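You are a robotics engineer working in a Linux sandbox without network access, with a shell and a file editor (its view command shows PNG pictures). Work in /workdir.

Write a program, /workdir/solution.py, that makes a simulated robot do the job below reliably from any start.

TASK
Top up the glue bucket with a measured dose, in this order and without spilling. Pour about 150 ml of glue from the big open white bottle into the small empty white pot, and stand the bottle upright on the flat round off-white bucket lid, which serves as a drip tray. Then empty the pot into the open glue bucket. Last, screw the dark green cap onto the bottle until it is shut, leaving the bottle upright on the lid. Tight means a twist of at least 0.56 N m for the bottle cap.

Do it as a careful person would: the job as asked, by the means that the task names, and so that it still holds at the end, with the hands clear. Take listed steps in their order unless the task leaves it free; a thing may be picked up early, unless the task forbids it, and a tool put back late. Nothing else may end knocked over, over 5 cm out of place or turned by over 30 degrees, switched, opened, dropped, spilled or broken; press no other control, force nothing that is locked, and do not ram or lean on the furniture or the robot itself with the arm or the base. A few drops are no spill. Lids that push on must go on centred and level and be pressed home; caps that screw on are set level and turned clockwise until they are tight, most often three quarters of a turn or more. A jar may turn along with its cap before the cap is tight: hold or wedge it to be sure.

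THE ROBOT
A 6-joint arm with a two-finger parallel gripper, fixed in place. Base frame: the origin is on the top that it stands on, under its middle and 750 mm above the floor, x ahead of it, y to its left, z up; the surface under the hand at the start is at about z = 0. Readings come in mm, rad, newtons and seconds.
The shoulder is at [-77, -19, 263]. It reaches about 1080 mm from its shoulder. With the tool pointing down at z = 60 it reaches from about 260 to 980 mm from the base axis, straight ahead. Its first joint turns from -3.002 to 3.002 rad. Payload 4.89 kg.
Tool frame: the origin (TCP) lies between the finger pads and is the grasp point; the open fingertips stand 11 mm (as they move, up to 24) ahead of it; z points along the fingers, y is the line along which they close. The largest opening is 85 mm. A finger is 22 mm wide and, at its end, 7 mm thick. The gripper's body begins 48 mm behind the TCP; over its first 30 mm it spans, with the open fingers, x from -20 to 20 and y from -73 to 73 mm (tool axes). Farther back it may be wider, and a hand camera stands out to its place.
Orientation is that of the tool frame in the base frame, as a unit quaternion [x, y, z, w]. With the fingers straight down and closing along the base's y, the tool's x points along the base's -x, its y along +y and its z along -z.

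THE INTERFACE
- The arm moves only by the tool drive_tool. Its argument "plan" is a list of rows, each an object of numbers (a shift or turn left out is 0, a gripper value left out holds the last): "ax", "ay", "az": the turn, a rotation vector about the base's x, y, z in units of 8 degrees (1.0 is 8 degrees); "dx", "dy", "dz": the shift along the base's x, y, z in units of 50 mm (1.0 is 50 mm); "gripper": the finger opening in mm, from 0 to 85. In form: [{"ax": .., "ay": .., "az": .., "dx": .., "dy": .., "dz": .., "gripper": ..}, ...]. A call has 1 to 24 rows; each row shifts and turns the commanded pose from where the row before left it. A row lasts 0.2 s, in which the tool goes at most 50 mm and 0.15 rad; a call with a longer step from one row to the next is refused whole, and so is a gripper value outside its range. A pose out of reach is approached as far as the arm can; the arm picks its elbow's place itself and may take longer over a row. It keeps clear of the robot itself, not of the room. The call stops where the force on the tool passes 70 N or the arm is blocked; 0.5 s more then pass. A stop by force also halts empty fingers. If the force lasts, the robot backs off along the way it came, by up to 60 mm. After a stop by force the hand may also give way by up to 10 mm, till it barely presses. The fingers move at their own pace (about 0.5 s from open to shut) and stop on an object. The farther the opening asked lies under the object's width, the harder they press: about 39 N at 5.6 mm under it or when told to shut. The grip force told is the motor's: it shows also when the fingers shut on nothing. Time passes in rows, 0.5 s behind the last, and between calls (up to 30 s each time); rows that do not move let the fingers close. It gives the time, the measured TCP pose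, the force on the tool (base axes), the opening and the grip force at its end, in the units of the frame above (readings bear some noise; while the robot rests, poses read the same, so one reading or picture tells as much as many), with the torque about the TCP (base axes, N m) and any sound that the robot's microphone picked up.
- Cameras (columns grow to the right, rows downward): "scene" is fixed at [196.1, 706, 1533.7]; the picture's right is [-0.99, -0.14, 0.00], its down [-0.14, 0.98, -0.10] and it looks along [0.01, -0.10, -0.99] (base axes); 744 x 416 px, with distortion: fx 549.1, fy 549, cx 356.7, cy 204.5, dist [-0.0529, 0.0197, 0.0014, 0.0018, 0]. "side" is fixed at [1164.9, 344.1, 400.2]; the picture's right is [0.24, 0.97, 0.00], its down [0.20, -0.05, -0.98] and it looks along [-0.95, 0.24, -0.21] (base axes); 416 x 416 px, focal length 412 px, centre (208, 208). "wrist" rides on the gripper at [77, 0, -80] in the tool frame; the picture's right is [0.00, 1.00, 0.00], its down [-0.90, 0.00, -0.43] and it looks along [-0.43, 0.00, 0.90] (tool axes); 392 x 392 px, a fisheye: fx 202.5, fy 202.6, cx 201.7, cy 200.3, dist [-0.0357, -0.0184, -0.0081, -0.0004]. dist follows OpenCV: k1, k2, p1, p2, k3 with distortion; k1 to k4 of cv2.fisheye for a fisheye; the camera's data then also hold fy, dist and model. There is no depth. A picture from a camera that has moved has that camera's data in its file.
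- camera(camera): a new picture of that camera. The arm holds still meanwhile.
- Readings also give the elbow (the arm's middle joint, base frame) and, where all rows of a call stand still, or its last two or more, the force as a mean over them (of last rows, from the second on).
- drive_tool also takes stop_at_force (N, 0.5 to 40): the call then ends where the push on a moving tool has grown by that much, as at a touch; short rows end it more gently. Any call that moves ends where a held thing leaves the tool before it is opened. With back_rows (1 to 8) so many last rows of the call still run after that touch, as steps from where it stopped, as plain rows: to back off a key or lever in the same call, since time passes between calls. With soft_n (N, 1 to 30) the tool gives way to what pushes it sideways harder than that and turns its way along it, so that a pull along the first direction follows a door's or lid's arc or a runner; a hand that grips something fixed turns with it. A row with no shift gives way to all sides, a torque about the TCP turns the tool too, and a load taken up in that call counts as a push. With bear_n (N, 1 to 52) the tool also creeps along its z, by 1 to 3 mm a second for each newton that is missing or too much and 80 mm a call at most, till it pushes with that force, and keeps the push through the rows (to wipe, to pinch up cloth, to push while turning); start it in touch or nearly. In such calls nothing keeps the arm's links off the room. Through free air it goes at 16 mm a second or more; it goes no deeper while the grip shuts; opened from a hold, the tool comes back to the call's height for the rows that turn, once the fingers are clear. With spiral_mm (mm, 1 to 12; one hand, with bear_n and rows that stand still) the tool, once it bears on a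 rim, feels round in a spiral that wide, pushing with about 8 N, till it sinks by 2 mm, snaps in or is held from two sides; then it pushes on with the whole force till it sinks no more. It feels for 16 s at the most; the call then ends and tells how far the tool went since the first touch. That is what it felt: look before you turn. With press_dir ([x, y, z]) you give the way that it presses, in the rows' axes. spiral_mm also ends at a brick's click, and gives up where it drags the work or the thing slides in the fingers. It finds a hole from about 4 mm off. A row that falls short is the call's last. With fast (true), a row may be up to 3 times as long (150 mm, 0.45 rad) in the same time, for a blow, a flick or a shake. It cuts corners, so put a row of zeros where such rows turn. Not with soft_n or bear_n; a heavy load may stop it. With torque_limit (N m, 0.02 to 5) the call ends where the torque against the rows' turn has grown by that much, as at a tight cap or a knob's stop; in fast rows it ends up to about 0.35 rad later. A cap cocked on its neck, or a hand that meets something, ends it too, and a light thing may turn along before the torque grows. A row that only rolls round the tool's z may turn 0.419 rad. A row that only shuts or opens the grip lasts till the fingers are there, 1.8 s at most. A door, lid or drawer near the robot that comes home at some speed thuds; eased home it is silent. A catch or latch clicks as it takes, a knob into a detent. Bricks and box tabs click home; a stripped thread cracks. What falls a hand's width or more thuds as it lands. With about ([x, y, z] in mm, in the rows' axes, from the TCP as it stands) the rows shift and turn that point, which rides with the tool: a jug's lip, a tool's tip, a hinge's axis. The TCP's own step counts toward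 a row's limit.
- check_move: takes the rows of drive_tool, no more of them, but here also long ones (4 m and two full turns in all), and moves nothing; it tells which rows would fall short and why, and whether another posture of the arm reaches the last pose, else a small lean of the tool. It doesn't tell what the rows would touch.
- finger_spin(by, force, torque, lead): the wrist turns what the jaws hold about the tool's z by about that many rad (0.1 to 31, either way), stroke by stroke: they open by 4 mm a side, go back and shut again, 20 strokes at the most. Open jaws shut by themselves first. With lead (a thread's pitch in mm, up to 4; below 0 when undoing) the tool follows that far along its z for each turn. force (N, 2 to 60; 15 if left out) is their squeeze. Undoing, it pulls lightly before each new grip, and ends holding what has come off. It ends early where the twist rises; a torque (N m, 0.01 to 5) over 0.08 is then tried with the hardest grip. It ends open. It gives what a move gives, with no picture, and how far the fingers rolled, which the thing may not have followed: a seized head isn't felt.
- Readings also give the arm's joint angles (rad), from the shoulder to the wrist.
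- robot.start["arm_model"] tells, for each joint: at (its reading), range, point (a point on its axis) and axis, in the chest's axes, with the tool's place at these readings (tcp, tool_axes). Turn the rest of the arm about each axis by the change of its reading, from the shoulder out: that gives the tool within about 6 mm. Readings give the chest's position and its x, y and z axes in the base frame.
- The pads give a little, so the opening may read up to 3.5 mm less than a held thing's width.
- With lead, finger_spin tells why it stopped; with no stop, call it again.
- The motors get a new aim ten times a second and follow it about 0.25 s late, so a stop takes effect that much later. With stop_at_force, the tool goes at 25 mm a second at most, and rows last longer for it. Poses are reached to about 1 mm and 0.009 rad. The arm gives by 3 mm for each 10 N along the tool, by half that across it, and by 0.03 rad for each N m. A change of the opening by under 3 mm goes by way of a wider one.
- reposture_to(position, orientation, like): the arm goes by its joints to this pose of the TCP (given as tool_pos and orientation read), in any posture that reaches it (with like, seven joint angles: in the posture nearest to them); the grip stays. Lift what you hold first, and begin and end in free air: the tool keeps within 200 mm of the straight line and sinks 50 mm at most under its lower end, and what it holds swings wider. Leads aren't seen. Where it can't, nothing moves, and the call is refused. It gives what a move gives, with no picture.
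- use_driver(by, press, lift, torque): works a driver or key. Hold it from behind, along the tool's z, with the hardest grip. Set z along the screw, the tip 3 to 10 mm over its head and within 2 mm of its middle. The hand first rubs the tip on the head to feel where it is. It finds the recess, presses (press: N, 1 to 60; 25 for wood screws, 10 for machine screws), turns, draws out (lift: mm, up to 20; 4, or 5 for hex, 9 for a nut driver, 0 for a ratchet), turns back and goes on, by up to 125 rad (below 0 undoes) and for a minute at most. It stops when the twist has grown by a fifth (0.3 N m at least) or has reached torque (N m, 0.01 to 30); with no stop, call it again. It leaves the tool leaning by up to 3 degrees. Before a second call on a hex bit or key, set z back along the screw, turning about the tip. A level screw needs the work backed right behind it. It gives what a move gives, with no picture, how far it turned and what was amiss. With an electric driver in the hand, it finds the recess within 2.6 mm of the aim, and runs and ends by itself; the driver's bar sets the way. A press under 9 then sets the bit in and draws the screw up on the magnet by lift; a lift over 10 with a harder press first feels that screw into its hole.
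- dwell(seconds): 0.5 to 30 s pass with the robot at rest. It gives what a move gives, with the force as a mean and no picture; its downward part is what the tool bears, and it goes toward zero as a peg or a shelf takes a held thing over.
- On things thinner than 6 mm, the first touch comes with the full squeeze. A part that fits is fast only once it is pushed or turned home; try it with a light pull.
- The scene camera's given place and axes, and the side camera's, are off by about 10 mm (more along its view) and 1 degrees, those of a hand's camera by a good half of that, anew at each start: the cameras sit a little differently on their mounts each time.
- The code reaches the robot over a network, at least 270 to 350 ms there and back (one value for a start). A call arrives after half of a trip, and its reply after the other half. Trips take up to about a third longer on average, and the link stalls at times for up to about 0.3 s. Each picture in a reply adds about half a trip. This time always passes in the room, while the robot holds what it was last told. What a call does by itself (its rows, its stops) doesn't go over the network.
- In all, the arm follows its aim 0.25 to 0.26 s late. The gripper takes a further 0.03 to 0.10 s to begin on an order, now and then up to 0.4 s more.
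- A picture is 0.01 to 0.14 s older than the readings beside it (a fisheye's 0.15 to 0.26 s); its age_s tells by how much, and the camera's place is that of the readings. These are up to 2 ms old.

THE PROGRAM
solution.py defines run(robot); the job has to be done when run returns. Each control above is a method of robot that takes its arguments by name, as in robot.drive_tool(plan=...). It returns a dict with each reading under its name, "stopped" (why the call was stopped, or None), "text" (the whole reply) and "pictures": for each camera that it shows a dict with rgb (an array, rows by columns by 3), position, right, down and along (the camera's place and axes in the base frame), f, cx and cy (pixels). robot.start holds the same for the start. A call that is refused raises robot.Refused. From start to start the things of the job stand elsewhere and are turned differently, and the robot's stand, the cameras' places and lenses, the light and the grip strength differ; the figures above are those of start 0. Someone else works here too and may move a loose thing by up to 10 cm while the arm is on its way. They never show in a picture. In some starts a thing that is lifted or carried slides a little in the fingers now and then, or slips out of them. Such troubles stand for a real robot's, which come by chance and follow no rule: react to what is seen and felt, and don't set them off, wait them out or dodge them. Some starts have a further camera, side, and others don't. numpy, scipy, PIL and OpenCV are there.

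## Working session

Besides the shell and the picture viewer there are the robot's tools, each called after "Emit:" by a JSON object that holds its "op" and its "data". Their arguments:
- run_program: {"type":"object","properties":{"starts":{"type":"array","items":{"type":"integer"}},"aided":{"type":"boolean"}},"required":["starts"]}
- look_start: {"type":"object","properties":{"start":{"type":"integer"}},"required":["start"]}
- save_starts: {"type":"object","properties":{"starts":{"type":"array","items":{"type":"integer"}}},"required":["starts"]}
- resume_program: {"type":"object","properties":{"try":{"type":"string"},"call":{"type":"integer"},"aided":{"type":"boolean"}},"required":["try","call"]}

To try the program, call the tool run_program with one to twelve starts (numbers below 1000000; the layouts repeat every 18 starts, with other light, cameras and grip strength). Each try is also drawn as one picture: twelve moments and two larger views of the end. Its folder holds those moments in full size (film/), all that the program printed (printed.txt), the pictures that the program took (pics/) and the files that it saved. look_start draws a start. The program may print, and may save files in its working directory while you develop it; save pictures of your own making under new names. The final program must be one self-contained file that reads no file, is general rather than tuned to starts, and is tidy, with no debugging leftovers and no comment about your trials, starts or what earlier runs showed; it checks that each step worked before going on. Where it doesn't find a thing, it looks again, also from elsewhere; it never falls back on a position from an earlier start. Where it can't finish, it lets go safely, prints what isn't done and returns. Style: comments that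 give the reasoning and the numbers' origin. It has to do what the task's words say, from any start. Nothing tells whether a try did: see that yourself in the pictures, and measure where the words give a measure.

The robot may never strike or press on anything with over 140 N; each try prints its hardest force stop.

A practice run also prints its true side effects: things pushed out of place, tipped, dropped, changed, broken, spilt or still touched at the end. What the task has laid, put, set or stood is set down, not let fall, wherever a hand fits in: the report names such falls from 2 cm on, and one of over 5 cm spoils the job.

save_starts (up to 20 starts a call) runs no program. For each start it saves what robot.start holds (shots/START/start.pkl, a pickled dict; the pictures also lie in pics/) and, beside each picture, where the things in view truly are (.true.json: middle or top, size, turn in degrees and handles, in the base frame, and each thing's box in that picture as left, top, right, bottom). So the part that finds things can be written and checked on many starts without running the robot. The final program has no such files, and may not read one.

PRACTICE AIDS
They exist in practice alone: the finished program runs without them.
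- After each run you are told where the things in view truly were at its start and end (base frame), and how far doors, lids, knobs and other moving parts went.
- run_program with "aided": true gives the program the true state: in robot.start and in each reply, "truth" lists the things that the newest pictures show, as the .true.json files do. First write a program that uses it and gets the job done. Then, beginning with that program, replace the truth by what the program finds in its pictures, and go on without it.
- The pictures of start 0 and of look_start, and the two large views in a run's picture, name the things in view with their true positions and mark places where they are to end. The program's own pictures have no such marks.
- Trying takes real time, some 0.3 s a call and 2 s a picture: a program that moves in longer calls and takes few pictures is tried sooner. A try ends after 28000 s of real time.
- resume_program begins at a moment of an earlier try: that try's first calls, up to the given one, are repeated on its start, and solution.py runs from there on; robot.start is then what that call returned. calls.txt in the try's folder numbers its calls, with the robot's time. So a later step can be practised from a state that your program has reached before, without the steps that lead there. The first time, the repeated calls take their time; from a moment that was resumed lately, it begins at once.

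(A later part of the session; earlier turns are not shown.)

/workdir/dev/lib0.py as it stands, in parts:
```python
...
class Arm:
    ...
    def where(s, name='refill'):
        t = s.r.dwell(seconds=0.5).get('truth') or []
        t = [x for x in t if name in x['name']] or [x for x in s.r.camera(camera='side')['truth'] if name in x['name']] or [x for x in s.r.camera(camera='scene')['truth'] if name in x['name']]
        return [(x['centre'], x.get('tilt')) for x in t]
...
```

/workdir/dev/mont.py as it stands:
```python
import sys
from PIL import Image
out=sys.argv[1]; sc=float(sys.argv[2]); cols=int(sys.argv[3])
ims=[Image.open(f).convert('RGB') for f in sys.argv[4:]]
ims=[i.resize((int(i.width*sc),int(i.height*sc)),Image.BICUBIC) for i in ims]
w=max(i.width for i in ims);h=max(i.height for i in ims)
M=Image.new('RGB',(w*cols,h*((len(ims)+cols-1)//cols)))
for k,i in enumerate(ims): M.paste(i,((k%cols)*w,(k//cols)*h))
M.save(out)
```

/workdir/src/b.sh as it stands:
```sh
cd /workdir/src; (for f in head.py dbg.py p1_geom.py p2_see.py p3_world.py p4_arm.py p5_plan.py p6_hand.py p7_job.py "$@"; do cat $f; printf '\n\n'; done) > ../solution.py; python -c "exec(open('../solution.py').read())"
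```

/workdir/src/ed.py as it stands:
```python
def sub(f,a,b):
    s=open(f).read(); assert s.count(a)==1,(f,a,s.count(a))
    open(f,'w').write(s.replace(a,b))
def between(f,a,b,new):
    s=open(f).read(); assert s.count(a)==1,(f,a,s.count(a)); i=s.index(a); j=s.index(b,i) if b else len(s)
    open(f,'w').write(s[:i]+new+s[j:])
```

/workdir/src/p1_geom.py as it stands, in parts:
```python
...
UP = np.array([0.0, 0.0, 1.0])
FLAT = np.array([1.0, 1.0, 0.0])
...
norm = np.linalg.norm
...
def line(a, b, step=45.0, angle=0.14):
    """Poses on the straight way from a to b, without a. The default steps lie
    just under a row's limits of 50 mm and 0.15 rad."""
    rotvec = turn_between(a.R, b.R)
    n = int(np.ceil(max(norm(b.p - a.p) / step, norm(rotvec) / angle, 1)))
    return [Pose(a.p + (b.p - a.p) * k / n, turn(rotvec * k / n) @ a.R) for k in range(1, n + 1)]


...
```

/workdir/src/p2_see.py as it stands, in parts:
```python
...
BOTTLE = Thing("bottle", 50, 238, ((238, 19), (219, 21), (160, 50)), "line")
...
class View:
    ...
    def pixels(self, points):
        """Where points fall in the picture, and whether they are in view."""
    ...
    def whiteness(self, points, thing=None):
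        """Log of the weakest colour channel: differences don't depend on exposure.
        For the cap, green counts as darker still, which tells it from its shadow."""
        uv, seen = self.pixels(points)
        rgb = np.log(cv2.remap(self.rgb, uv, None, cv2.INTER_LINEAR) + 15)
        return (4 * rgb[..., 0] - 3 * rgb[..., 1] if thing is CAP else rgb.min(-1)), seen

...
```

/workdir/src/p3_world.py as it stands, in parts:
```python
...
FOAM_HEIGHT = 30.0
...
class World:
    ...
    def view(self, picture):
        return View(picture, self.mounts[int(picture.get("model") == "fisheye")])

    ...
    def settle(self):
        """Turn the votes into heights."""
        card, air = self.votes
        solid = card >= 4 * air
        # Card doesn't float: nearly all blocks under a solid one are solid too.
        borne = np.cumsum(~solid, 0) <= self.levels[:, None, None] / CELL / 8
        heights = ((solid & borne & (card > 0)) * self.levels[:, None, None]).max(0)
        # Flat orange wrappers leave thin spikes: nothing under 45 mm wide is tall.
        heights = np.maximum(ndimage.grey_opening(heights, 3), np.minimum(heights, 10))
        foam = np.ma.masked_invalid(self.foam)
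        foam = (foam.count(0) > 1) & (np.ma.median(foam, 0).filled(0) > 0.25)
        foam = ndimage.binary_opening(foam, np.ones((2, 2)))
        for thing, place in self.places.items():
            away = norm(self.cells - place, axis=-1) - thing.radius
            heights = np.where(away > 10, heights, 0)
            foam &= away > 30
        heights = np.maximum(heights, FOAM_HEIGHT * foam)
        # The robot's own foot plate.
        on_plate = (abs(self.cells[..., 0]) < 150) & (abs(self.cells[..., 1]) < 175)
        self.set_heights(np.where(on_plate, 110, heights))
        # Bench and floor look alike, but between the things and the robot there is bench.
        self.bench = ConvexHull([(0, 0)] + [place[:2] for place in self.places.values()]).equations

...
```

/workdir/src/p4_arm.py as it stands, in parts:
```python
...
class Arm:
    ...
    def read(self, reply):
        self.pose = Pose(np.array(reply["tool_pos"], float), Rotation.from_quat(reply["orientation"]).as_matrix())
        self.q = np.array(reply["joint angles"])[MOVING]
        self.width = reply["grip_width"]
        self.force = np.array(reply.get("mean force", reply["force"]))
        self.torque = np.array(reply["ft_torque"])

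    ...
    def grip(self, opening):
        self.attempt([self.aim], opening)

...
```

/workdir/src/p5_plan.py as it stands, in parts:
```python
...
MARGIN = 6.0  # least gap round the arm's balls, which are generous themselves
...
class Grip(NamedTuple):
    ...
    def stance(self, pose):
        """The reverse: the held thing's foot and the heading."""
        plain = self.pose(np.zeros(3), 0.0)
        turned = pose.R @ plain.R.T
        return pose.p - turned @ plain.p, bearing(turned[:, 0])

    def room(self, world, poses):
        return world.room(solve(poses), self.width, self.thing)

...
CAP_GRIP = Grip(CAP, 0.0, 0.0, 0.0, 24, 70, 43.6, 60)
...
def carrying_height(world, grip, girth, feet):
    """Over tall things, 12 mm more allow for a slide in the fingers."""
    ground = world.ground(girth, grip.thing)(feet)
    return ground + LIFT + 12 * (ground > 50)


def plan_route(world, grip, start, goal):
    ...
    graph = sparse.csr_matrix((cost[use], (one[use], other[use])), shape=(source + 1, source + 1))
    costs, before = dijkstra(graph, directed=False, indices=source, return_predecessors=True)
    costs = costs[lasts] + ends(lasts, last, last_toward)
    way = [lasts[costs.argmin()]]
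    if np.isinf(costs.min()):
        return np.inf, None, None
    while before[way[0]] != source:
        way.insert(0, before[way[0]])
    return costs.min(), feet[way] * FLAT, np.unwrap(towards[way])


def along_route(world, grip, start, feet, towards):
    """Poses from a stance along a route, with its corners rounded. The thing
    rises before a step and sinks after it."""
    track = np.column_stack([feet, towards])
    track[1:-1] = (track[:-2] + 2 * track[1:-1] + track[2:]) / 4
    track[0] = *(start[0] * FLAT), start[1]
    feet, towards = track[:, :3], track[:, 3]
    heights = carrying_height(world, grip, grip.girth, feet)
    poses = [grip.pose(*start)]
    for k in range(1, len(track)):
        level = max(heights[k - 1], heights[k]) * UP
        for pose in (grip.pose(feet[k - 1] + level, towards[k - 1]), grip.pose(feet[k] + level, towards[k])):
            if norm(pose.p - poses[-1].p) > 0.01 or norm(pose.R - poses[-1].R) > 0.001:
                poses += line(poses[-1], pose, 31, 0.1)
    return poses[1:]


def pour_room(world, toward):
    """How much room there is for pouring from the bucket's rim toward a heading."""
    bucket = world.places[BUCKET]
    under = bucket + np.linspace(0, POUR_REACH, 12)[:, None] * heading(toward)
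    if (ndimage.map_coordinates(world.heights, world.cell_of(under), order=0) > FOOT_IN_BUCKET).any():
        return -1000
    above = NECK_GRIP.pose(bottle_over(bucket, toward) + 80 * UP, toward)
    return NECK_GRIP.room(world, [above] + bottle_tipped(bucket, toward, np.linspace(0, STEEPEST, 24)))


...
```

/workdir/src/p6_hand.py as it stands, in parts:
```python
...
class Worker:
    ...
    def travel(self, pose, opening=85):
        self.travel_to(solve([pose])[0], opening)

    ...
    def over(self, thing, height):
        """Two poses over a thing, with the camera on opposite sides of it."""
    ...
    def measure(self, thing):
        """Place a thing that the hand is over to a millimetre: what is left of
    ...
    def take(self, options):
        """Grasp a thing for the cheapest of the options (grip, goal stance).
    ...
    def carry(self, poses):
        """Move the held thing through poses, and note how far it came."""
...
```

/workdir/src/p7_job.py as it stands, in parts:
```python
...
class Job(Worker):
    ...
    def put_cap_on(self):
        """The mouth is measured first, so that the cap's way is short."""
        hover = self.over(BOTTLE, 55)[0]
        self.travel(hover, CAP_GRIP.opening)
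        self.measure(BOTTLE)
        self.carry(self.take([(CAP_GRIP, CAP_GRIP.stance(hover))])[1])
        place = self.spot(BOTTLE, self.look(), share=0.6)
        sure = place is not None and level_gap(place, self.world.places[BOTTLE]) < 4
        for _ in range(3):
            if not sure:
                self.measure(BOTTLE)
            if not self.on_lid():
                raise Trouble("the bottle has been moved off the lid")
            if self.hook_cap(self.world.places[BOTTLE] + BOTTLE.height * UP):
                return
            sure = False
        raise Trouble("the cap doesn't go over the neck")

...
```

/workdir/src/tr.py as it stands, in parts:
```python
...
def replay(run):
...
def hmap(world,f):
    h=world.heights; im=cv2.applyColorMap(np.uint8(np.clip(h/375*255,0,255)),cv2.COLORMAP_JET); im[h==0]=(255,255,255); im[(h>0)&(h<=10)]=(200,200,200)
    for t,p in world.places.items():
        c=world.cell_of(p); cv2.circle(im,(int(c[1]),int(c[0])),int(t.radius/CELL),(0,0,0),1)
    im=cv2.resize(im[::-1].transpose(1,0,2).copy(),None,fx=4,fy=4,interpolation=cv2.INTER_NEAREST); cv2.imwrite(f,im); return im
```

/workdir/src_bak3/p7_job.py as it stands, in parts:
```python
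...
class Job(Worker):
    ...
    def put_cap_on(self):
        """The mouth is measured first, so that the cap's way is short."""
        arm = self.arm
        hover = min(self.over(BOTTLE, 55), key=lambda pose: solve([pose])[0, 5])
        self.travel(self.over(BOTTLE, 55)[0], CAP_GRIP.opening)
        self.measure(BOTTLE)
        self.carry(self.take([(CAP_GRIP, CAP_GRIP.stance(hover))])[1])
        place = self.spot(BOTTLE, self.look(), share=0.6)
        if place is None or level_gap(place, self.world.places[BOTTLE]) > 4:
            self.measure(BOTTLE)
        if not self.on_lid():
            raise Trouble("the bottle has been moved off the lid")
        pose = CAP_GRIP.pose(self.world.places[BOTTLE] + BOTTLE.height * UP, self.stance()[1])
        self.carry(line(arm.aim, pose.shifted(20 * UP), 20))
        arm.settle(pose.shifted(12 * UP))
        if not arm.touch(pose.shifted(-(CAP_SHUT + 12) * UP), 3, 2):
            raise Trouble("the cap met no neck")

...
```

```bash
cd /workdir/src; cat xd.py t19.py tr.py ed.py; cat ../dev/sum.sh
```

```text
# debugging overlay
import sys as _sys
_T = {'t': 0.0, 'truth': {}}
_NM = {'glue bucket': 'bucket', 'bucket lid': 'lid', 'glue pot': 'pot', 'glue refill bottle': 'bottle'}
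def _caller():
    f = _sys._getframe(2); out = []
    while f and len(out) < 3:
        if f.f_code.co_name not in ('follow', 'attempt', '<listcomp>', 'run', '<module>', 'w'): out.append(f.f_code.co_name)
        if f.f_code.co_name == 'run': break
        f = f.f_back
    return '<'.join(out)
def _note(r):
    _T['t'] = r.get('time', _T['t'])
    if r.get('truth') and r.get('pictures'):
        _T['truth'] = {_NM.get(x['name'], 'cap' if x['name'].endswith('cap') else x['name'][:10]): x for x in r['truth']}
def _tr(n):
    x = _T['truth'].get(n)
    return '' if x is None else 'T%s y%s t%s' % (x['centre'], x.get('yaw'), x.get('tilt'))
_read = Arm.read
def read(self, r): _note(r); _read(self, r)
Arm.read = read
def picture(self, camera):
    r = self.robot.camera(camera=camera); _note(r); return r['pictures'][camera]
Arm.picture = picture
_att = Arm.attempt
def attempt(self, poses, opening=None, **o):
    s = _att(self, poses, opening, **o)
    log('%.0f' % _T['t'], _caller(), len(poses), o or '', 'p', self.pose.p.round(1), 'F', self.force.round(1), 'T', self.torque, 'w', self.width, 'q6 %.2f' % self.q[5], ('STOP ' + s[:90]) if s else '')
    return s
Arm.attempt = attempt
_rest = Arm.rest
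def rest(self, t):
    _rest(self, t); log('%.0f' % _T['t'], 'rest', t, self.force, self.torque, self.width)
Arm.rest = rest
_fit = best_fit
def best_fit(view, thing, place):
    _T['fit'] = _fit(view, thing, place); return _T['fit']
_spot = Worker.spot
def spot(self, thing, view, *a, **k):
    p = _spot(self, thing, view, *a, **k); f = _T['fit']
    if f.share > 0.3: log('     spot', thing.name, 'fish' if view.fisheye else 'scene', f.place.round(1), 'd', (f.place - self.world.places[thing])[:2].round(1), 'sh %.2f r %.1f' % (f.share, f.radius), 'ok' if p is not None else 'no', _tr(thing.name))
    return p
Worker.spot = spot
_tip = Job.tip_bottle
def tip_bottle(self, bucket, toward, peak):
    log('TIP peak %.2f brink %.2f poured %.1f' % (peak, self.brink, self.poured)); _tip(self, bucket, toward, peak)
Job.tip_bottle = tip_bottle
_lg = Worker.let_go
def let_go(self):
    self.look(); log('   truth', {n: _tr(n) for n in _T['truth'] if n in ('pot', 'bottle', 'cap', 'lid', 'bucket')}); self.look('scene'); log('   truth', {n: _tr(n) for n in _T['truth'] if n in ('pot', 'bottle', 'cap', 'lid', 'bucket')}); _lg(self)
Worker.let_go = let_go
exec(open('tr.py').read())
k=replay('046_start17'); w=k.world
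w.put(BOTTLE,np.array([251.,621,0])); w.put(POT,np.array([77.,539,0]))
def test():
  for hover in k.over(BOTTLE,55):
    goal=CAP_GRIP.stance(hover); c,f,t=plan_route(w,CAP_GRIP,(w.places[CAP],None),goal)
    print(goal,c, None if f is None else (np.degrees(t[[0,-1]]), CAP_GRIP.room(w,along_route(w,CAP_GRIP,(w.places[CAP],t[0]),f,t))))
    if f is not None:
        P=along_route(w,CAP_GRIP,(w.places[CAP],t[0]),f,t); print(w.rooms(solve(P),43.6,CAP)); print(np.array([p.p for p in P])[[0,5,10,15,-1]])
  print([round(CAP_GRIP.room_to_take(w,w.places[CAP],t)) for t in HEADINGS])
test()
# rebuild the surveyed world of a run from its saved pictures
exec(open('tl.py').read()+open('p3_world.py').read()+open('p4_arm.py').read()+open('p5_plan.py').read()+open('p6_hand.py').read())
np.set_printoptions(linewidth=220,suppress=True,precision=1)
def q_of(pic):
    C=np.column_stack([pic[k] for k in ('right','down','along')])
    M=np.array([[0,1,0],[-.9,0,-.43],[-.43,0,.9]]).T; u,_,vt=np.linalg.svd(M); M=u@vt
    R=C@M.T; p=np.array(pic['position'])-R@(77,0,-80)
    return solve([Pose(p,R)])[0]
def replay(run):
    fs=sorted(glob.glob(f'../runs/{run}/pics/*.png'))
    first={k:loadpic(f'../runs/{run}/pics/000_{k}.png') for k in ('scene','wrist')}
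    rest=[f for f in fs if not f.split('/')[-1].startswith('000')]
    class A:
        q=q_of(first['wrist'])
        def picture(s,cam):
            f=rest.pop(0); assert cam in f,(cam,f); p=loadpic(f)
            for k in ('position','right','down','along'): p[k]=np.array(p[k])
            if cam=='wrist': s.q=q_of(p)
            return p
    w=Worker.__new__(Worker); w.arm=A(); w.world=World()
    for k in ('position','right','down','along'): first['scene'][k]=np.array(first['scene'][k])
    w.first_scene=(first['scene'],w.arm.q); w.travel=w.travel_to=lambda *a,**k:None
    w.survey(); return w
def hmap(world,f):
    h=world.heights; im=cv2.applyColorMap(np.uint8(np.clip(h/375*255,0,255)),cv2.COLORMAP_JET); im[h==0]=(255,255,255); im[(h>0)&(h<=10)]=(200,200,200)
    for t,p in world.places.items():
        c=world.cell_of(p); cv2.circle(im,(int(c[1]),int(c[0])),int(t.radius/CELL),(0,0,0),1)
    im=cv2.resize(im[::-1].transpose(1,0,2).copy(),None,fx=4,fy=4,interpolation=cv2.INTER_NEAREST); cv2.imwrite(f,im); return im
def sub(f,a,b):
    s=open(f).read(); assert s.count(a)==1,(f,a,s.count(a))
    open(f,'w').write(s.replace(a,b))
def between(f,a,b,new):
    s=open(f).read(); assert s.count(a)==1,(f,a,s.count(a)); i=s.index(a); j=s.index(b,i) if b else len(s)
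    open(f,'w').write(s[:i]+new+s[j:])
for d in runs/$1_start*; do echo "== $d"; grep -v "^#" $d/printed.txt | cut -c1-200; grep -E "^# [0-9]+ twist_cap" $d/printed.txt | sed -E 's/.*T \[(.*)\].*/\1/' | awk '{printf "%s ", $NF}'; echo; done
```

```bash
cd /workdir; cp -r src src_bak4; cd src; cat > /tmp/e1.py <<'EOF'
from ed import *
sub('p5_plan.py','''    return costs.min(), feet[way] * FLAT, np.unwrap(towards[way])''','''    return costs.min(), feet[way], np.unwrap(towards[way])''')
between('p5_plan.py','def along_route(','def pour_room(','''def along_route(world, grip, start, feet, towards):
    """Poses from a stance along a route, with its corners rounded. The thing
    rises before a step and sinks after it. It stays under the route's generous
    heights if the arm has room for that."""
    track = np.column_stack([feet * FLAT, towards])
    track[1:-1] = (track[:-2] + 2 * track[1:-1] + track[2:]) / 4
    track[0] = *(start[0] * FLAT), start[1]

    def carried_at(heights):
        poses = [grip.pose(*start)]
        for k in range(1, len(track)):
            for node in track[k - 1:k + 1]:
                pose = grip.pose(node[:3] + max(heights[k - 1:k + 1]) * UP, node[3])
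                if norm(pose.p - poses[-1].p) > 0.01 or norm(pose.R - poses[-1].R) > 0.001:
                    poses += line(poses[-1], pose, 31, 0.1)
        return poses[1:]

    low = carrying_height(world, grip, grip.girth, track[:, :3])
    return max(carried_at(low), carried_at(np.maximum(low, feet[:, 2])),
               key=lambda poses: min(grip.room(world, poses), MARGIN))


''')
sub('p7_job.py','''        hover = self.over(BOTTLE, 55)[0]
        self.travel(hover, CAP_GRIP.opening)
        self.measure(BOTTLE)
        self.carry(self.take([(CAP_GRIP, CAP_GRIP.stance(hover))])[1])
''','''        self.travel(self.over(BOTTLE, 55)[0], CAP_GRIP.opening)
        self.measure(BOTTLE)
        self.carry(self.take([(CAP_GRIP, CAP_GRIP.stance(hover)) for hover in self.over(BOTTLE, 55)])[1])
''')
EOF
PYTHONPATH=. python /tmp/e1.py; python t19.py; cat tl.py tw.py t9.py
```

```text
(array([284.5, 610.7, 278. ]), np.float64(2.8432068825779866)) 3618.8266926551205 (array([162.9, 162.9]), np.float64(10.605409374019672))
[50.9 51.4 37.4 27.7 18.8 17.  19.3 25.1 29.6 33.1 14.1 18.  22.9 21.9 20.6 23.4 29.4 33.6 32.6 28.7 23.3 22.9 27.7 31.1 29.2 29.4 27.2 27.2 22.3 26.8 23.1 10.6 10.6 10.6 10.6 11.4 24.2 45.5 53.1 62.3 74.3 63.  53.7
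 45.2 39.6 36.7 36.4]
[[ -0.7 828.5  48.5]
 [ 83.2 839.9  73. ]
 [149.4 864.9  43. ]
 [251.1 862.7  43. ]
 [284.5 610.7 302. ]]
(array([217.5, 631.3, 278. ]), np.float64(-0.2983857710118065)) 2817.6892569035845 (array([ -7.1, -17.1]), np.float64(17.539887539494373))
[52.7 54.4 54.4 48.  48.  45.4 39.9 36.8 27.9 20.8 20.3 32.  38.5 47.5 56.  39.6 17.5 20.2 33.7 53.4 75.5 83.3 92.6 78.1 64.6 51.6 42.1 37.  36.4]
[[ -0.7 828.5  48.5]
 [-19.1 764.3  43. ]
 [ 48.1 663.1  43. ]
 [ 69.9 643.4 145. ]
 [217.5 631.3 302. ]]
[47, 40, 33, 27, 22, 18, 15, 13, -1000, -1000, 15, 19, 24, 31, 37, 44, 48, 48, 47, 40, 33, 27, 22, 18, 15, 13, 13, 13, 15, 19, 24, 31, 37, 44, 48, 48]
exec(open('head.py').read()+open('p1_geom.py').read()+open('p2_see.py').read())
import pickle,json,glob,time
from PIL import Image
NM={'bucket':'glue bucket','lid':'bucket lid','pot':'glue pot','bottle':'glue refill bottle'}
def load(s):
    st=pickle.load(open(f'../shots/{s}/start.pkl','rb'))
    T={}
    for f in glob.glob(f'../shots/{s}/pics/*.true.json'):
        for t in json.load(open(f))['things']: T[t['name']]=np.array(t['centre'])*FLAT
    return st,T
def loadpic(f):
    d=json.load(open(f[:-4]+'.json')); d['rgb']=np.array(Image.open(f).convert('RGB')); return d
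exec(open('tl.py').read()+open('p3_world.py').read()+open('p4_arm.py').read()+open('p5_plan.py').read())
np.set_printoptions(linewidth=220,suppress=True)
def world(s):
    src={1:1,16:16}.get(s,2)
    pl,h=pickle.load(open(f'../runs/029_start{src}/world.pkl','rb')); st,T=load(s)
    w=World(); old=dict(pl); sh=T['glue bucket']-old['bucket']
    h=np.where(h==110,0,h); h=ndimage.shift(h,sh[:2]/CELL,order=0)
    h=np.where((abs(w.cells[...,0])<150)&(abs(w.cells[...,1])<175),110,h)
    w.set_heights(h)
    for t in THINGS: w.places[t]=T[NM[t.name]].copy() if t.name in NM else old['cap']+np.round(sh/50)*50
    w.bench=ConvexHull([(0,0)]+[p[:2] for p in w.places.values()]).equations
    return w
exec(open('tw.py').read())
import sys
def show(w,g,start,goal):
    c,f,t=plan_route(w,g,start,goal)
    if f is None: return 'NONE %s'%g.thing.name
    P=along_route(w,g,(start[0],t[0]),f,t); z=[g.stance(p)[0][2] for p in P]
    return '%s c%d take %d(%d) goal %d rows %d zmax %d high %d room %d'%(g.thing.name,c,np.degrees(t[0]),g.room_to_take(w,start[0],t[0]),np.degrees(t[-1]),len(P),max(z),sum(np.array(z)>35),g.room(w,P))
for s in map(int,sys.argv[1:]) if sys.argv[1:] else range(18):
    t0=time.time(); w=world(s); b=w.places[BUCKET]
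    S=plan_pour(w); u=bearing(S-b); print(s,'u %.0f room %.0f'%(np.degrees(u),pour_room(w,u)))
    print('   ',[show(w,g,(w.places[POT],None),(S,None)) for g in WALL_GRIPS]); w.places[POT]=S
    print('   ',show(w,NECK_GRIP,(w.places[BOTTLE],None),(bottle_over(b,u),u)),'|',show(w,NECK_GRIP,(bottle_over(b,u),u),(w.places[LID]+9*UP,None)))
    w.put(BOTTLE,w.places[LID]); E=plan_emptying(w); g,goal=E[0]
    print('   ',show(w,g,(S,None),goal),round(g.room(w,pot_tipped(g,b,goal[1],np.linspace(0,110,20)))),'|',show(w,CAP_GRIP,(w.places[CAP],None),(w.places[BOTTLE]+238*UP,None)),'%.1fs'%(time.time()-t0))
```

```bash
cd /workdir/src; cat > t20.py <<'EOF'
exec(open('tr.py').read())
import sys
ims=[]
for r in sys.argv[1:]:
    k=replay(r); w=k.world
    lab,n=ndimage.label(w.heights==30,np.ones((3,3)))
    print(r,[(int((lab==i).sum()),w.cells[lab==i].mean(0)[:2].round().tolist()) for i in range(1,n+1)])
    ims.append(hmap(w,'/tmp/h.png'))
while len(ims)%2: ims.append(ims[0]*0)
cv2.imwrite('/tmp/hm.png',np.vstack([np.hstack(ims[i:i+2]) for i in range(0,len(ims),2)]))
EOF
ls ../runs | tail -22; python t20.py 046_start17 046_start15 046_start2 046_start14
```

```text
035_start7
036_start2
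036_start5
037_start2
037_start20
038_start2
038_start20
039_start20
039_start38
040_start2
040_start20
041_start16
041_start5
042_start16
043_start16
044_start11
044_start8
045_start16
046_start14
046_start15
046_start17
046_start2
046_start17 [(15, [-801.0, 535.0]), (17, [-713.0, -21.0]), (2, [-652.0, -60.0]), (3, [-620.0, -5.0]), (9, [-600.0, 300.0]), (14, [-599.0, 423.0]), (1, [-570.0, 495.0]), (1, [-540.0, 510.0]), (1, [-510.0, 525.0]), (3, [-465.0, 550.0]), (16, [-426.0, 2.0]), (9, [-375.0, 705.0]), (8, [-368.0, 8.0]), (6, [-322.0, 720.0]), (8, [-292.0, 322.0]), (10, [-248.0, 792.0]), (4, [-158.0, -262.0]), (3, [-30.0, 230.0]), (1, [-45.0, 330.0]), (3, [15.0, 180.0]), (4, [22.0, -412.0]), (1, [15.0, 210.0]), (7, [71.0, 810.0]), (5, [93.0, 186.0]), (3, [120.0, -255.0]), (4, [128.0, 308.0]), (31, [166.0, 19.0]), (1, [195.0, -165.0]), (1, [225.0, -270.0]), (9, [315.0, -480.0]), (4, [401.0, -326.0]), (60, [492.0, 430.0]), (8, [437.0, 493.0]), (3, [465.0, -405.0]), (9, [485.0, 160.0]), (1, [495.0, -375.0]), (1, [510.0, -345.0]), (1, [525.0, -315.0]), (18, [550.0, -28.0]), (34, [720.0, -317.0]), (5, [546.0, -102.0]), (5, [585.0, 180.0]), (41, [694.0, 160.0]), (49, [964.0, -45.0]), (1, [855.0, -285.0]), (26, [998.0, 1000.0]), (21, [1144.0, 739.0]), (1, [1095.0, 855.0]), (1, [1110.0, 885.0]), (1, [1125.0, 915.0]), (1, [1140.0, 945.0]), (1, [1155.0, 975.0]), (1, [1170.0, 1005.0]), (3, [1185.0, 1050.0]), (1, [1215.0, 495.0])]
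046_start15 [(8, [-752.0, 538.0]), (13, [-718.0, -6.0]), (1, [-645.0, -15.0]), (12, [-600.0, 292.0]), (22, [-587.0, 432.0]), (3, [-495.0, 535.0]), (4, [-442.0, -128.0]), (4, [-412.0, 22.0]), (9, [-375.0, 705.0]), (4, [-308.0, -172.0]), (10, [-285.0, 338.0]), (6, [-255.0, 788.0]), (1, [-60.0, 240.0]), (1, [-15.0, 225.0]), (3, [15.0, 180.0]), (1, [15.0, 210.0]), (9, [100.0, 192.0]), (6, [98.0, -345.0]), (4, [112.0, -398.0]), (32, [169.0, -39.0]), (32, [258.0, -494.0]), (1, [225.0, -300.0]), (3, [385.0, 385.0]), (4, [412.0, -551.0]), (30, [472.0, -329.0]), (60, [493.0, 430.0]), (6, [435.0, 488.0]), (8, [486.0, 163.0]), (1, [510.0, -30.0]), (3, [510.0, 30.0]), (29, [705.0, -377.0]), (6, [548.0, -150.0]), (18, [615.0, 142.0]), (2, [570.0, 8.0]), (4, [592.0, 180.0]), (11, [724.0, 221.0]), (58, [944.0, -70.0]), (2, [840.0, -352.0]), (4, [892.0, 488.0]), (6, [960.0, 1148.0]), (23, [989.0, 989.0]), (1, [1065.0, 1050.0]), (1, [1095.0, 1065.0]), (34, [1167.0, 847.0]), (1, [1125.0, 1080.0]), (2, [1208.0, 450.0])]
046_start2 [(2, [-1088.0, 255.0]), (1, [-1095.0, 330.0]), (9, [-1060.0, 380.0]), (2, [-862.0, 488.0]), (4, [-848.0, 832.0]), (4, [-840.0, 248.0]), (2, [-818.0, 585.0]), (8, [-788.0, 832.0]), (16, [-705.0, 188.0]), (15, [-683.0, -20.0]), (3, [-585.0, 450.0]), (46, [-528.0, 731.0]), (1, [-570.0, 405.0]), (3, [-540.0, 375.0]), (4, [-382.0, 728.0]), (6, [-315.0, 802.0]), (4, [-322.0, 848.0]), (4, [-292.0, 68.0]), (12, [-289.0, 331.0]), (4, [-60.0, 262.0]), (4, [-8.0, 218.0]), (3, [15.0, 180.0]), (7, [62.0, 814.0]), (2, [68.0, -225.0]), (4, [94.0, -289.0]), (4, [98.0, 188.0]), (3, [120.0, -345.0]), (4, [128.0, 308.0]), (72, [485.0, -384.0]), (5, [135.0, -480.0]), (2, [150.0, -38.0]), (16, [158.0, 52.0]), (7, [176.0, -66.0]), (5, [330.0, 45.0]), (81, [476.0, 431.0]), (2, [405.0,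 308.0]), (6, [478.0, 155.0]), (8, [551.0, -191.0]), (38, [554.0, -60.0]), (3, [585.0, 180.0]), (12, [652.0, 142.0]), (4, [720.0, 202.0]), (17, [880.0, -244.0]), (4, [908.0, 488.0]), (1, [960.0, -195.0]), (25, [990.0, 985.0]), (22, [1029.0, -304.0]), (5, [1065.0, -180.0]), (17, [1084.0, 115.0]), (1, [1065.0, 1050.0]), (8, [1080.0, -38.0]), (24, [1147.0, 1001.0]), (1, [1095.0, 1065.0]), (3, [1200.0, 420.0]), (11, [1193.0, 698.0]), (3, [1200.0, 825.0])]
046_start14 [(12, [-784.0, 488.0]), (14, [-737.0, -74.0]), (1, [-690.0, -120.0]), (1, [-660.0, -105.0]), (30, [-609.0, 320.0]), (1, [-630.0, -90.0]), (1, [-555.0, 450.0]), (3, [-510.0, 470.0]), (20, [-468.0, -314.0]), (1, [-450.0, 495.0]), (10, [-387.0, -378.0]), (10, [-380.0, -27.0]), (8, [-382.0, 668.0]), (4, [-322.0, -38.0]), (4, [-322.0, 8.0]), (6, [-315.0, 668.0]), (13, [-292.0, 291.0]), (26, [-260.0, 761.0]), (8, [-232.0, -428.0]), (30, [-140.0, -436.0]), (6, [-158.0, -60.0]), (4, [-60.0, 218.0]), (1, [-30.0, 180.0]), (9, [30.0, -210.0]), (6, [98.0, -255.0]), (7, [118.0, -332.0]), (27, [168.0, -37.0]), (4, [172.0, -262.0]), (4, [172.0, -188.0]), (2, [248.0, -390.0]), (9, [330.0, -495.0]), (2, [330.0, -8.0]), (1, [330.0, 30.0]), (1, [375.0, -240.0]), (72, [476.0, 360.0]), (8, [448.0, 448.0]), (13, [567.0, -482.0]), (8, [488.0, 98.0]), (27, [559.0, -82.0]), (3, [540.0, 135.0]), (47, [698.0, 104.0]), (5, [645.0, -354.0]), (8, [722.0, -319.0]), (1, [675.0, 675.0]), (13, [869.0, -347.0]), (44, [991.0, -75.0]), (1, [900.0, -285.0]), (12, [982.0, 892.0]), (15, [1002.0, 1047.0]), (1, [1020.0, 630.0]), (16, [1099.0, 883.0]), (3, [1065.0, 510.0]), (18, [1132.0, 726.0]), (3, [1125.0, 525.0]), (2, [1192.0, 540.0])]
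```

View /tmp/hm.png

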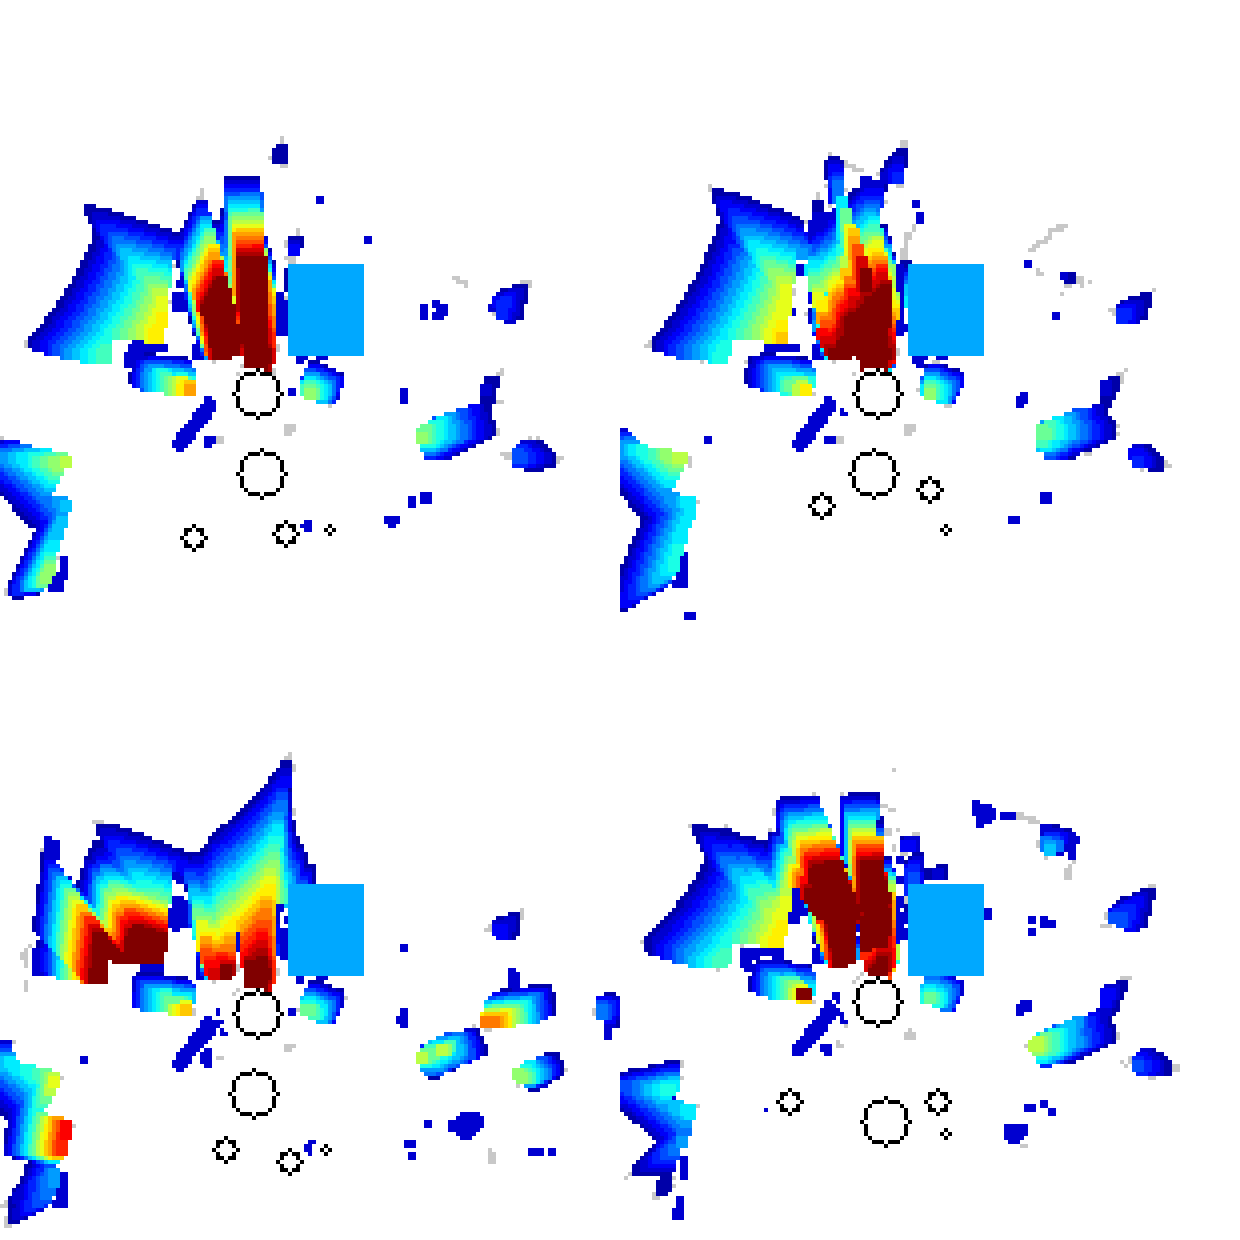

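```bash
cd /workdir/src; cat > /tmp/e2.py <<'EOF'
from ed import *
between('p3_world.py','        for level, z in enumerate(self.levels):\n            uv, seen','    def settle(','''        for level, z in enumerate(self.levels):
            uv, seen = view.pixels(self.cells + z * UP)
            found = cv2.remap(look, uv, None, cv2.INTER_NEAREST)
            seen &= norm(self.cells + z * UP - view.place, axis=-1) < found[..., 2]
            self.votes[:, level] += np.moveaxis(found[..., :2], -1, 0) * seen
            if z == FOAM_HEIGHT:  # the foam strip is told by being much whiter than the bench beside it
                white = view.whiteness(self.cells + z * UP)[0]
                self.foam.append(np.where(seen, ndimage.white_tophat(white, 6), np.nan))

''')
EOF
PYTHONPATH=. python /tmp/e2.py; sed -i 's/^    print(r,\[(int.*/    print(r,[(int((lab==i).sum()),c.round().tolist()) for i in range(1,n+1) if (c:=w.cells[lab==i].mean(0)[:2])[1]>250 and -200<c[0]<700])/' t20.py; python t20.py 046_start17 046_start15 046_start2 046_start14 044_start11 044_start8
```

```text
046_start17 [(1, [-45.0, 330.0]), (7, [71.0, 810.0]), (3, [385.0, 385.0]), (60, [492.0, 430.0]), (8, [437.0, 493.0])]
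046_start15 [(3, [385.0, 385.0]), (60, [493.0, 430.0]), (6, [435.0, 488.0])]
046_start2 [(4, [-60.0, 262.0]), (7, [62.0, 814.0]), (80, [477.0, 431.0]), (2, [405.0, 308.0]), (4, [461.0, 889.0])]
046_start14 [(72, [476.0, 360.0]), (11, [442.0, 442.0])]
044_start11 [(4, [-60.0, 262.0]), (6, [60.0, 810.0]), (11, [139.0, 282.0]), (6, [385.0, 388.0]), (63, [491.0, 428.0]), (11, [445.0, 494.0])]
044_start8 [(4, [-60.0, 262.0]), (61, [492.0, 430.0]), (20, [447.0, 514.0])]
```

View /workdir/start0/pics/000_scene.png

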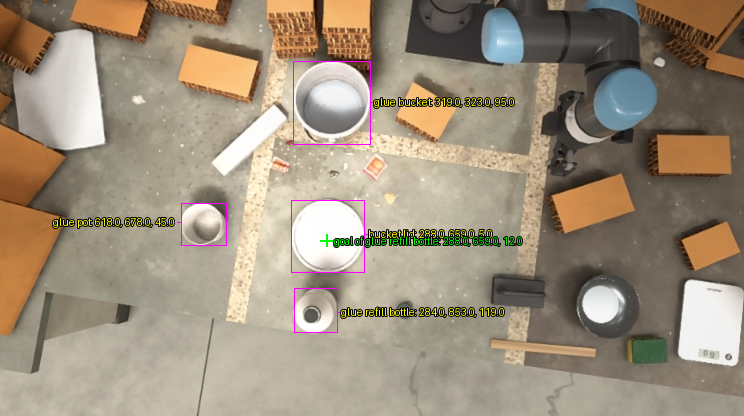

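```bash
cd /workdir; ls runs/046_start17/pics | head -24; python dev/mont.py /tmp/m.png 1 3 $(ls runs/046_start17/pics/*.png | grep -v side | head -10 | grep wrist | head -7 | tail -6)
```

```text
000_scene.json
000_scene.png
000_side.json
000_side.png
000_wrist.json
000_wrist.png
002_wrist.json
002_wrist.png
005_wrist.json
005_wrist.png
007_wrist.json
007_wrist.png
010_wrist.json
010_wrist.png
011_scene.json
011_scene.png
013_wrist.json
013_wrist.png
017_wrist.json
017_wrist.png
021_wrist.json
021_wrist.png
022_scene.json
022_scene.png
```

View /tmp/m.png

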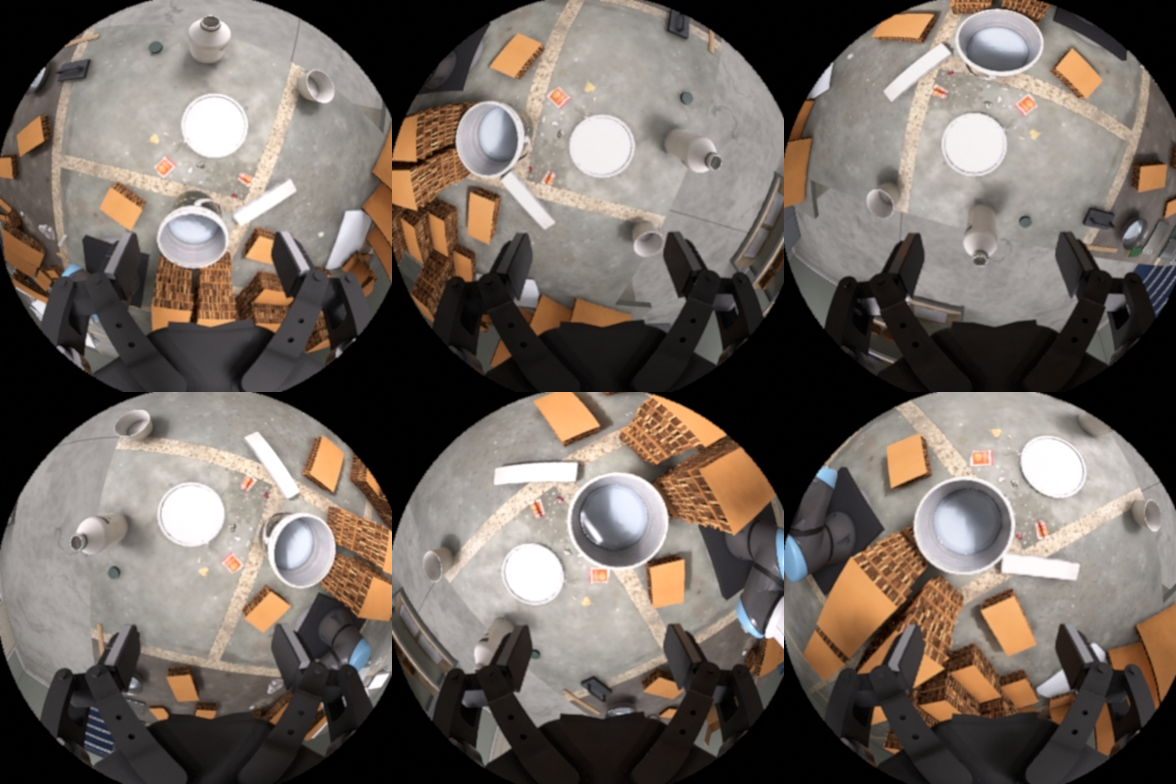

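View /workdir/runs/046_start17/pics/000_scene.png

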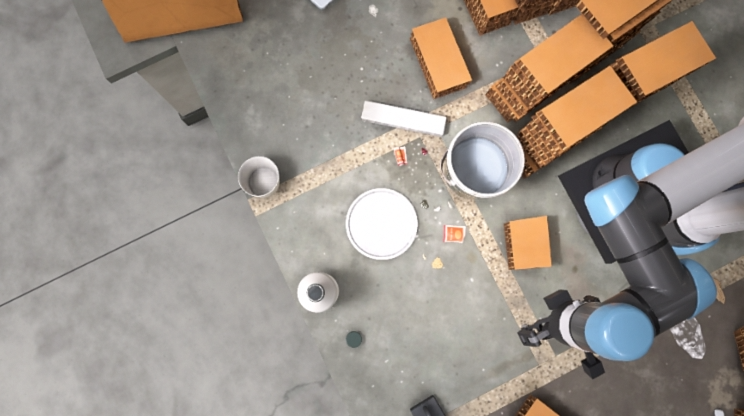

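```bash
cd /workdir/src; cat > /tmp/e3.py <<'EOF'
from ed import *
sub('p3_world.py','''        foam = ndimage.binary_opening(foam, np.ones((2, 2)))
''','''        patches = ndimage.label(ndimage.binary_opening(foam, np.ones((2, 2))))[0]
        # It covers 60 cells; bare bench between two dark things makes patches of 10.
        foam = (patches > 0) & (np.bincount(patches.ravel())[patches] > 20)
''')
EOF
PYTHONPATH=. python /tmp/e3.py; python t20.py 046_start17 046_start15 046_start2 046_start14 044_start11 044_start8 041_start5 045_start16; grep -n "right_cap\|Turning\|turn_cap" ../runs/04[0-6]*/printed.txt | cut -c1-220 | head -40
```

```text
046_start17 [(1, [-45.0, 330.0]), (60, [492.0, 430.0])]
046_start15 [(60, [493.0, 430.0])]
046_start2 [(4, [-60.0, 262.0]), (64, [488.0, 424.0]), (2, [405.0, 308.0])]
046_start14 [(67, [480.0, 368.0])]
044_start11 [(4, [-60.0, 262.0]), (63, [491.0, 428.0])]
044_start8 [(4, [-60.0, 262.0]), (61, [492.0, 430.0])]
041_start5 [(63, [491.0, 427.0])]
../runs/041_start16/printed.txt:46:# 81 go<turn_cap<flip 7  p [813.7  12.7  46.3] F [-0.9  0.3 -0.1] T [-0.01 -0.01  0.  ] w 69.8 q6 -0.90 
../runs/041_start16/printed.txt:47:# 83 go<settle<turn_cap 2  p [804.6 -17.5  23.2] F [-0.5  0.4 -0.3] T [-0.01 -0.05 -0.01] w 69.8 q6 -0.95 
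../runs/041_start16/printed.txt:48:# 84 go<settle<turn_cap 1  p [803.8 -17.3  24. ] F [ 0.2 -0.2 -0.4] T [ 0.    0.01 -0.02] w 69.8 q6 -0.95 
../runs/041_start16/printed.txt:49:# 86 grip<grip<turn_cap 1  p [803.7 -17.5  23.8] F [-0.   0.1 -0. ] T [ 0.02 -0.04 -0.04] w 43.8 q6 -0.95 
../runs/041_start16/printed.txt:51:# 90 turn_cap<flip 13  p [793.8 -40.8  41.1] F [-1.3 -0.9 -1. ] T [ 0.    0.   -0.03] w 43.8 q6 -1.68 
../runs/041_start16/printed.txt:52:# 92 touch<turn_cap<flip 6 {'stop_at_force': 3} p [794.2 -40.6  35.4] F [-0.5 -0.1 -1. ] T [ 0.   -0.02  0.  ] w 43.8 q6 -1.68 STOP stopped in row 5: the force on the tool changed by as
../runs/041_start16/printed.txt:53:# 93 grip<grip<turn_cap 1  p [794.2 -40.5  35.4] F [ 0.   0.2 -0.2] T [-0.04  0.03  0.02] w 52.5 q6 -1.68 
../runs/041_start16/printed.txt:55:# 97 turn_cap<flip 13  p [805.6 -11.3  26.5] F [-0.7 -0.4  0. ] T [ 0.02  0.02 -0.03] w 52.5 q6 -0.94 
../runs/041_start16/printed.txt:56:# 98 go<settle<turn_cap 1  p [805.7 -11.5  26.6] F [0.2 0.2 0.3] T [ 0.02  0.04 -0.04] w 52.5 q6 -0.94 
../runs/041_start16/printed.txt:57:# 99 go<settle<turn_cap 1  p [806.  -10.3  26.6] F [ 0.3 -0.3 -0.8] T [ 0.01 -0.02 -0.04] w 52.5 q6 -0.93 
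../runs/041_start16/printed.txt:58:# 101 grip<grip<turn_cap 1  p [806.  -10.4  26.5] F [-0.   0.1 -0.3] T [0. 0. 0.] w 43.6 q6 -0.93 
../runs/041_start16/printed.txt:60:# 105 turn_cap<flip 13  p [798.7 -31.1  47.8] F [ 0.  -0.8  0.9] T [ 0.02  0.01 -0.06] w 43.6 q6 -1.66 
../runs/041_start16/printed.txt:61:# 108 touch<turn_cap<flip 13 {'stop_at_force': 3} p [798.8 -31.9  26.4] F [-0.3  0.3  0.6] T [ 0.   -0.03  0.01] w 43.6 q6 -1.66 STOP stopped in row 13: the force on the tool changed by
../runs/041_start16/printed.txt:62:# 110 grip<grip<turn_cap 1  p [798.7 -31.8  26.3] F [0.4 0.  0.1] T [ 0.    0.01 -0.01] w 52.2 q6 -1.66 
../runs/041_start16/printed.txt:64:# 112 grip<grip<turn_cap 1  p [798.7 -31.8  26.3] F [ 0.2 -0.1 -0.2] T [ 0.01 -0.01 -0.01] w 70.5 q6 -1.66 
../runs/041_start16/printed.txt:66:# 114 turn_cap<flip 2  p [789.5 -59.1  67.5] F [ 0.1 -0.9  0.9] T [ 0.03 -0.02  0.02] w 70.5 q6 -1.71 
../runs/041_start16/printed.txt:67:# 115 go<turn_cap<flip 5  p [799.2 -27.7 133.7] F [ 0.6  0.6 -1.1] T [ 0.    0.03 -0.04] w 70.5 q6 -1.45 
../runs/041_start16/printed.txt:82:# 134 grip<grip<right_cap 1  p [799.2 -29.7  78.7] F [ 0.2 -0.2  0.1] T [ 0.02  0.   -0.01] w 0.0 q6 1.87 
../runs/041_start16/printed.txt:83:# 138 touch<right_cap<close_bottle 16 {'stop_at_force': 3} p [798.5 -28.9  32.5] F [-0.6 -0.3  0.8] T [-0.01  0.01  0.01] w 0.0 q6 1.87 
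../runs/041_start16/printed.txt:84:# 140 go<right_cap<close_bottle 2  p [800.1 -30.   79.7] F [-0.2  0.1  0.7] T [-0.03 -0.01  0.  ] w 0.0 q6 1.87 
../runs/041_start16/printed.txt:85:# 141 grip<grip<right_cap 1  p [800.  -30.   79.9] F [0.1 0.  0.2] T [ 0.02 -0.02 -0.01] w 70.4 q6 1.87 
../runs/041_start16/printed.txt:86:Turning the cap over.
../runs/041_start16/printed.txt:87:# 143 go<turn_cap<right_cap 7  p [778.2 -67.9  47.1] F [ 0.9 -1.3 -0.1] T [0.06 0.03 0.04] w 70.4 q6 1.48 
../runs/041_start16/printed.txt:88:# 144 go<settle<turn_cap 2  p [794.8 -39.   23.3] F [-0.1  0.6 -0.2] T [-0.02  0.02  0.  ] w 70.4 q6 1.57 
../runs/041_start16/printed.txt:89:# 146 go<settle<turn_cap 1  p [793.3 -38.8  24. ] F [0.6 0.1 0.3] T [ 0.01 -0.01 -0.03] w 70.4 q6 1.58 
../runs/041_start16/printed.txt:90:# 148 grip<grip<turn_cap 1  p [793.4 -38.8  23.9] F [ 0.2 -0.2  0.3] T [ 0.01 -0.02  0.  ] w 42.8 q6 1.58 
../runs/041_start16/printed.txt:92:# 152 turn_cap<right_cap<close_bottle 13  p [805.8 -16.2  42.2] F [0.6 0.2 0.2] T [ 0.01 -0.01  0.02] w 42.8 q6 2.15 
../runs/041_start16/printed.txt:93:# 154 touch<turn_cap<right_cap 6 {'stop_at_force': 3} p [805.7 -15.9  34. ] F [-0.4  0.7  1.2] T [0.   0.01 0.  ] w 42.8 q6 2.14 STOP stopped in row 6: the force on the tool changed by 
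../runs/041_start16/printed.txt:94:# 155 grip<grip<turn_cap 1  p [805.7 -16.   33.9] F [ 0.   0.2 -0.2] T [ 0.02 -0.01  0.01] w 51.7 q6 2.14 
../runs/041_start16/printed.txt:96:# 159 turn_cap<right_cap<close_bottle 13  p [790.1 -45.6  27.8] F [-0.2 -0.2  0.4] T [ 0.01  0.02 -0.01] w 51.7 q6 1.55 
../runs/041_start16/printed.txt:97:# 160 go<settle<turn_cap 1  p [790.4 -45.8  26.5] F [ 0.4  0.2 -0.4] T [ 0.01 -0.01  0.01] w 51.7 q6 1.55 
../runs/041_start16/printed.txt:98:# 161 go<settle<turn_cap 1  p [790.4 -45.8  26.5] F [-0.2 -0.3 -0.1] T [ 0.01 -0.02  0.  ] w 51.7 q6 1.55 
../runs/041_start16/printed.txt:99:# 163 grip<grip<turn_cap 1  p [790.4 -45.8  26.4] F [ 0.1  0.  -0.1] T [ 0.01 -0.04 -0.02] w 43.5 q6 1.55 
../runs/041_start16/printed.txt:101:# 167 turn_cap<right_cap<close_bottle 13  p [801.2 -26.   47.6] F [-0.5 -0.3 -0.2] T [0.01 0.   0.  ] w 43.5 q6 2.14 
../runs/041_start16/printed.txt:102:# 171 touch<turn_cap<right_cap 13 {'stop_at_force': 3} p [801.6 -25.   26.8] F [0.7 0.7 0.4] T [-0.01 -0.02  0.02] w 43.5 q6 2.14 STOP stopped in row 13: the force on the tool changed 
../runs/041_start16/printed.txt:103:# 172 grip<grip<turn_cap 1  p [800.7 -26.2  26.5] F [ 0.5  0.2 -0. ] T [0.01 0.   0.  ] w 52.6 q6 2.14 
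../runs/041_start16/printed.txt:105:# 174 grip<grip<turn_cap 1  p [800.7 -26.2  26.5] F [ 0.1 -0.   0.1] T [ 0.   -0.01  0.02] w 70.4 q6 2.14 
../runs/041_start16/printed.txt:107:# 176 turn_cap<right_cap<close_bottle 2  p [815.   -0.5  67.6] F [ 0.3  0.3 -0.2] T [ 0.03  0.01 -0.02] w 70.4 q6 2.17 
../runs/041_start16/printed.txt:108:# 178 go<turn_cap<right_cap 5  p [799.1 -29.6 136.9] F [ 0.   0.3 -0.1] T [ 0.   -0.06 -0.01] w 70.4 q6 1.87 
../runs/041_start16/printed.txt:121:# 196 grip<grip<right_cap 1  p [800.9 -24.5  78.8] F [ 0.1 -0.1  0.1] T [0.02 0.04 0.01] w 0.0 q6 -1.44 Traceback (most recent call last):
  File "/workdir/src/t20.py", line 5, in <module>
    k=replay(r); w=k.world
  File "<string>", line 11, in replay
  File "<string>", line 12, in loadpic
FileNotFoundError: [Errno 2] No such file or directory: '../runs/045_start16/pics/000_scene.json'
```

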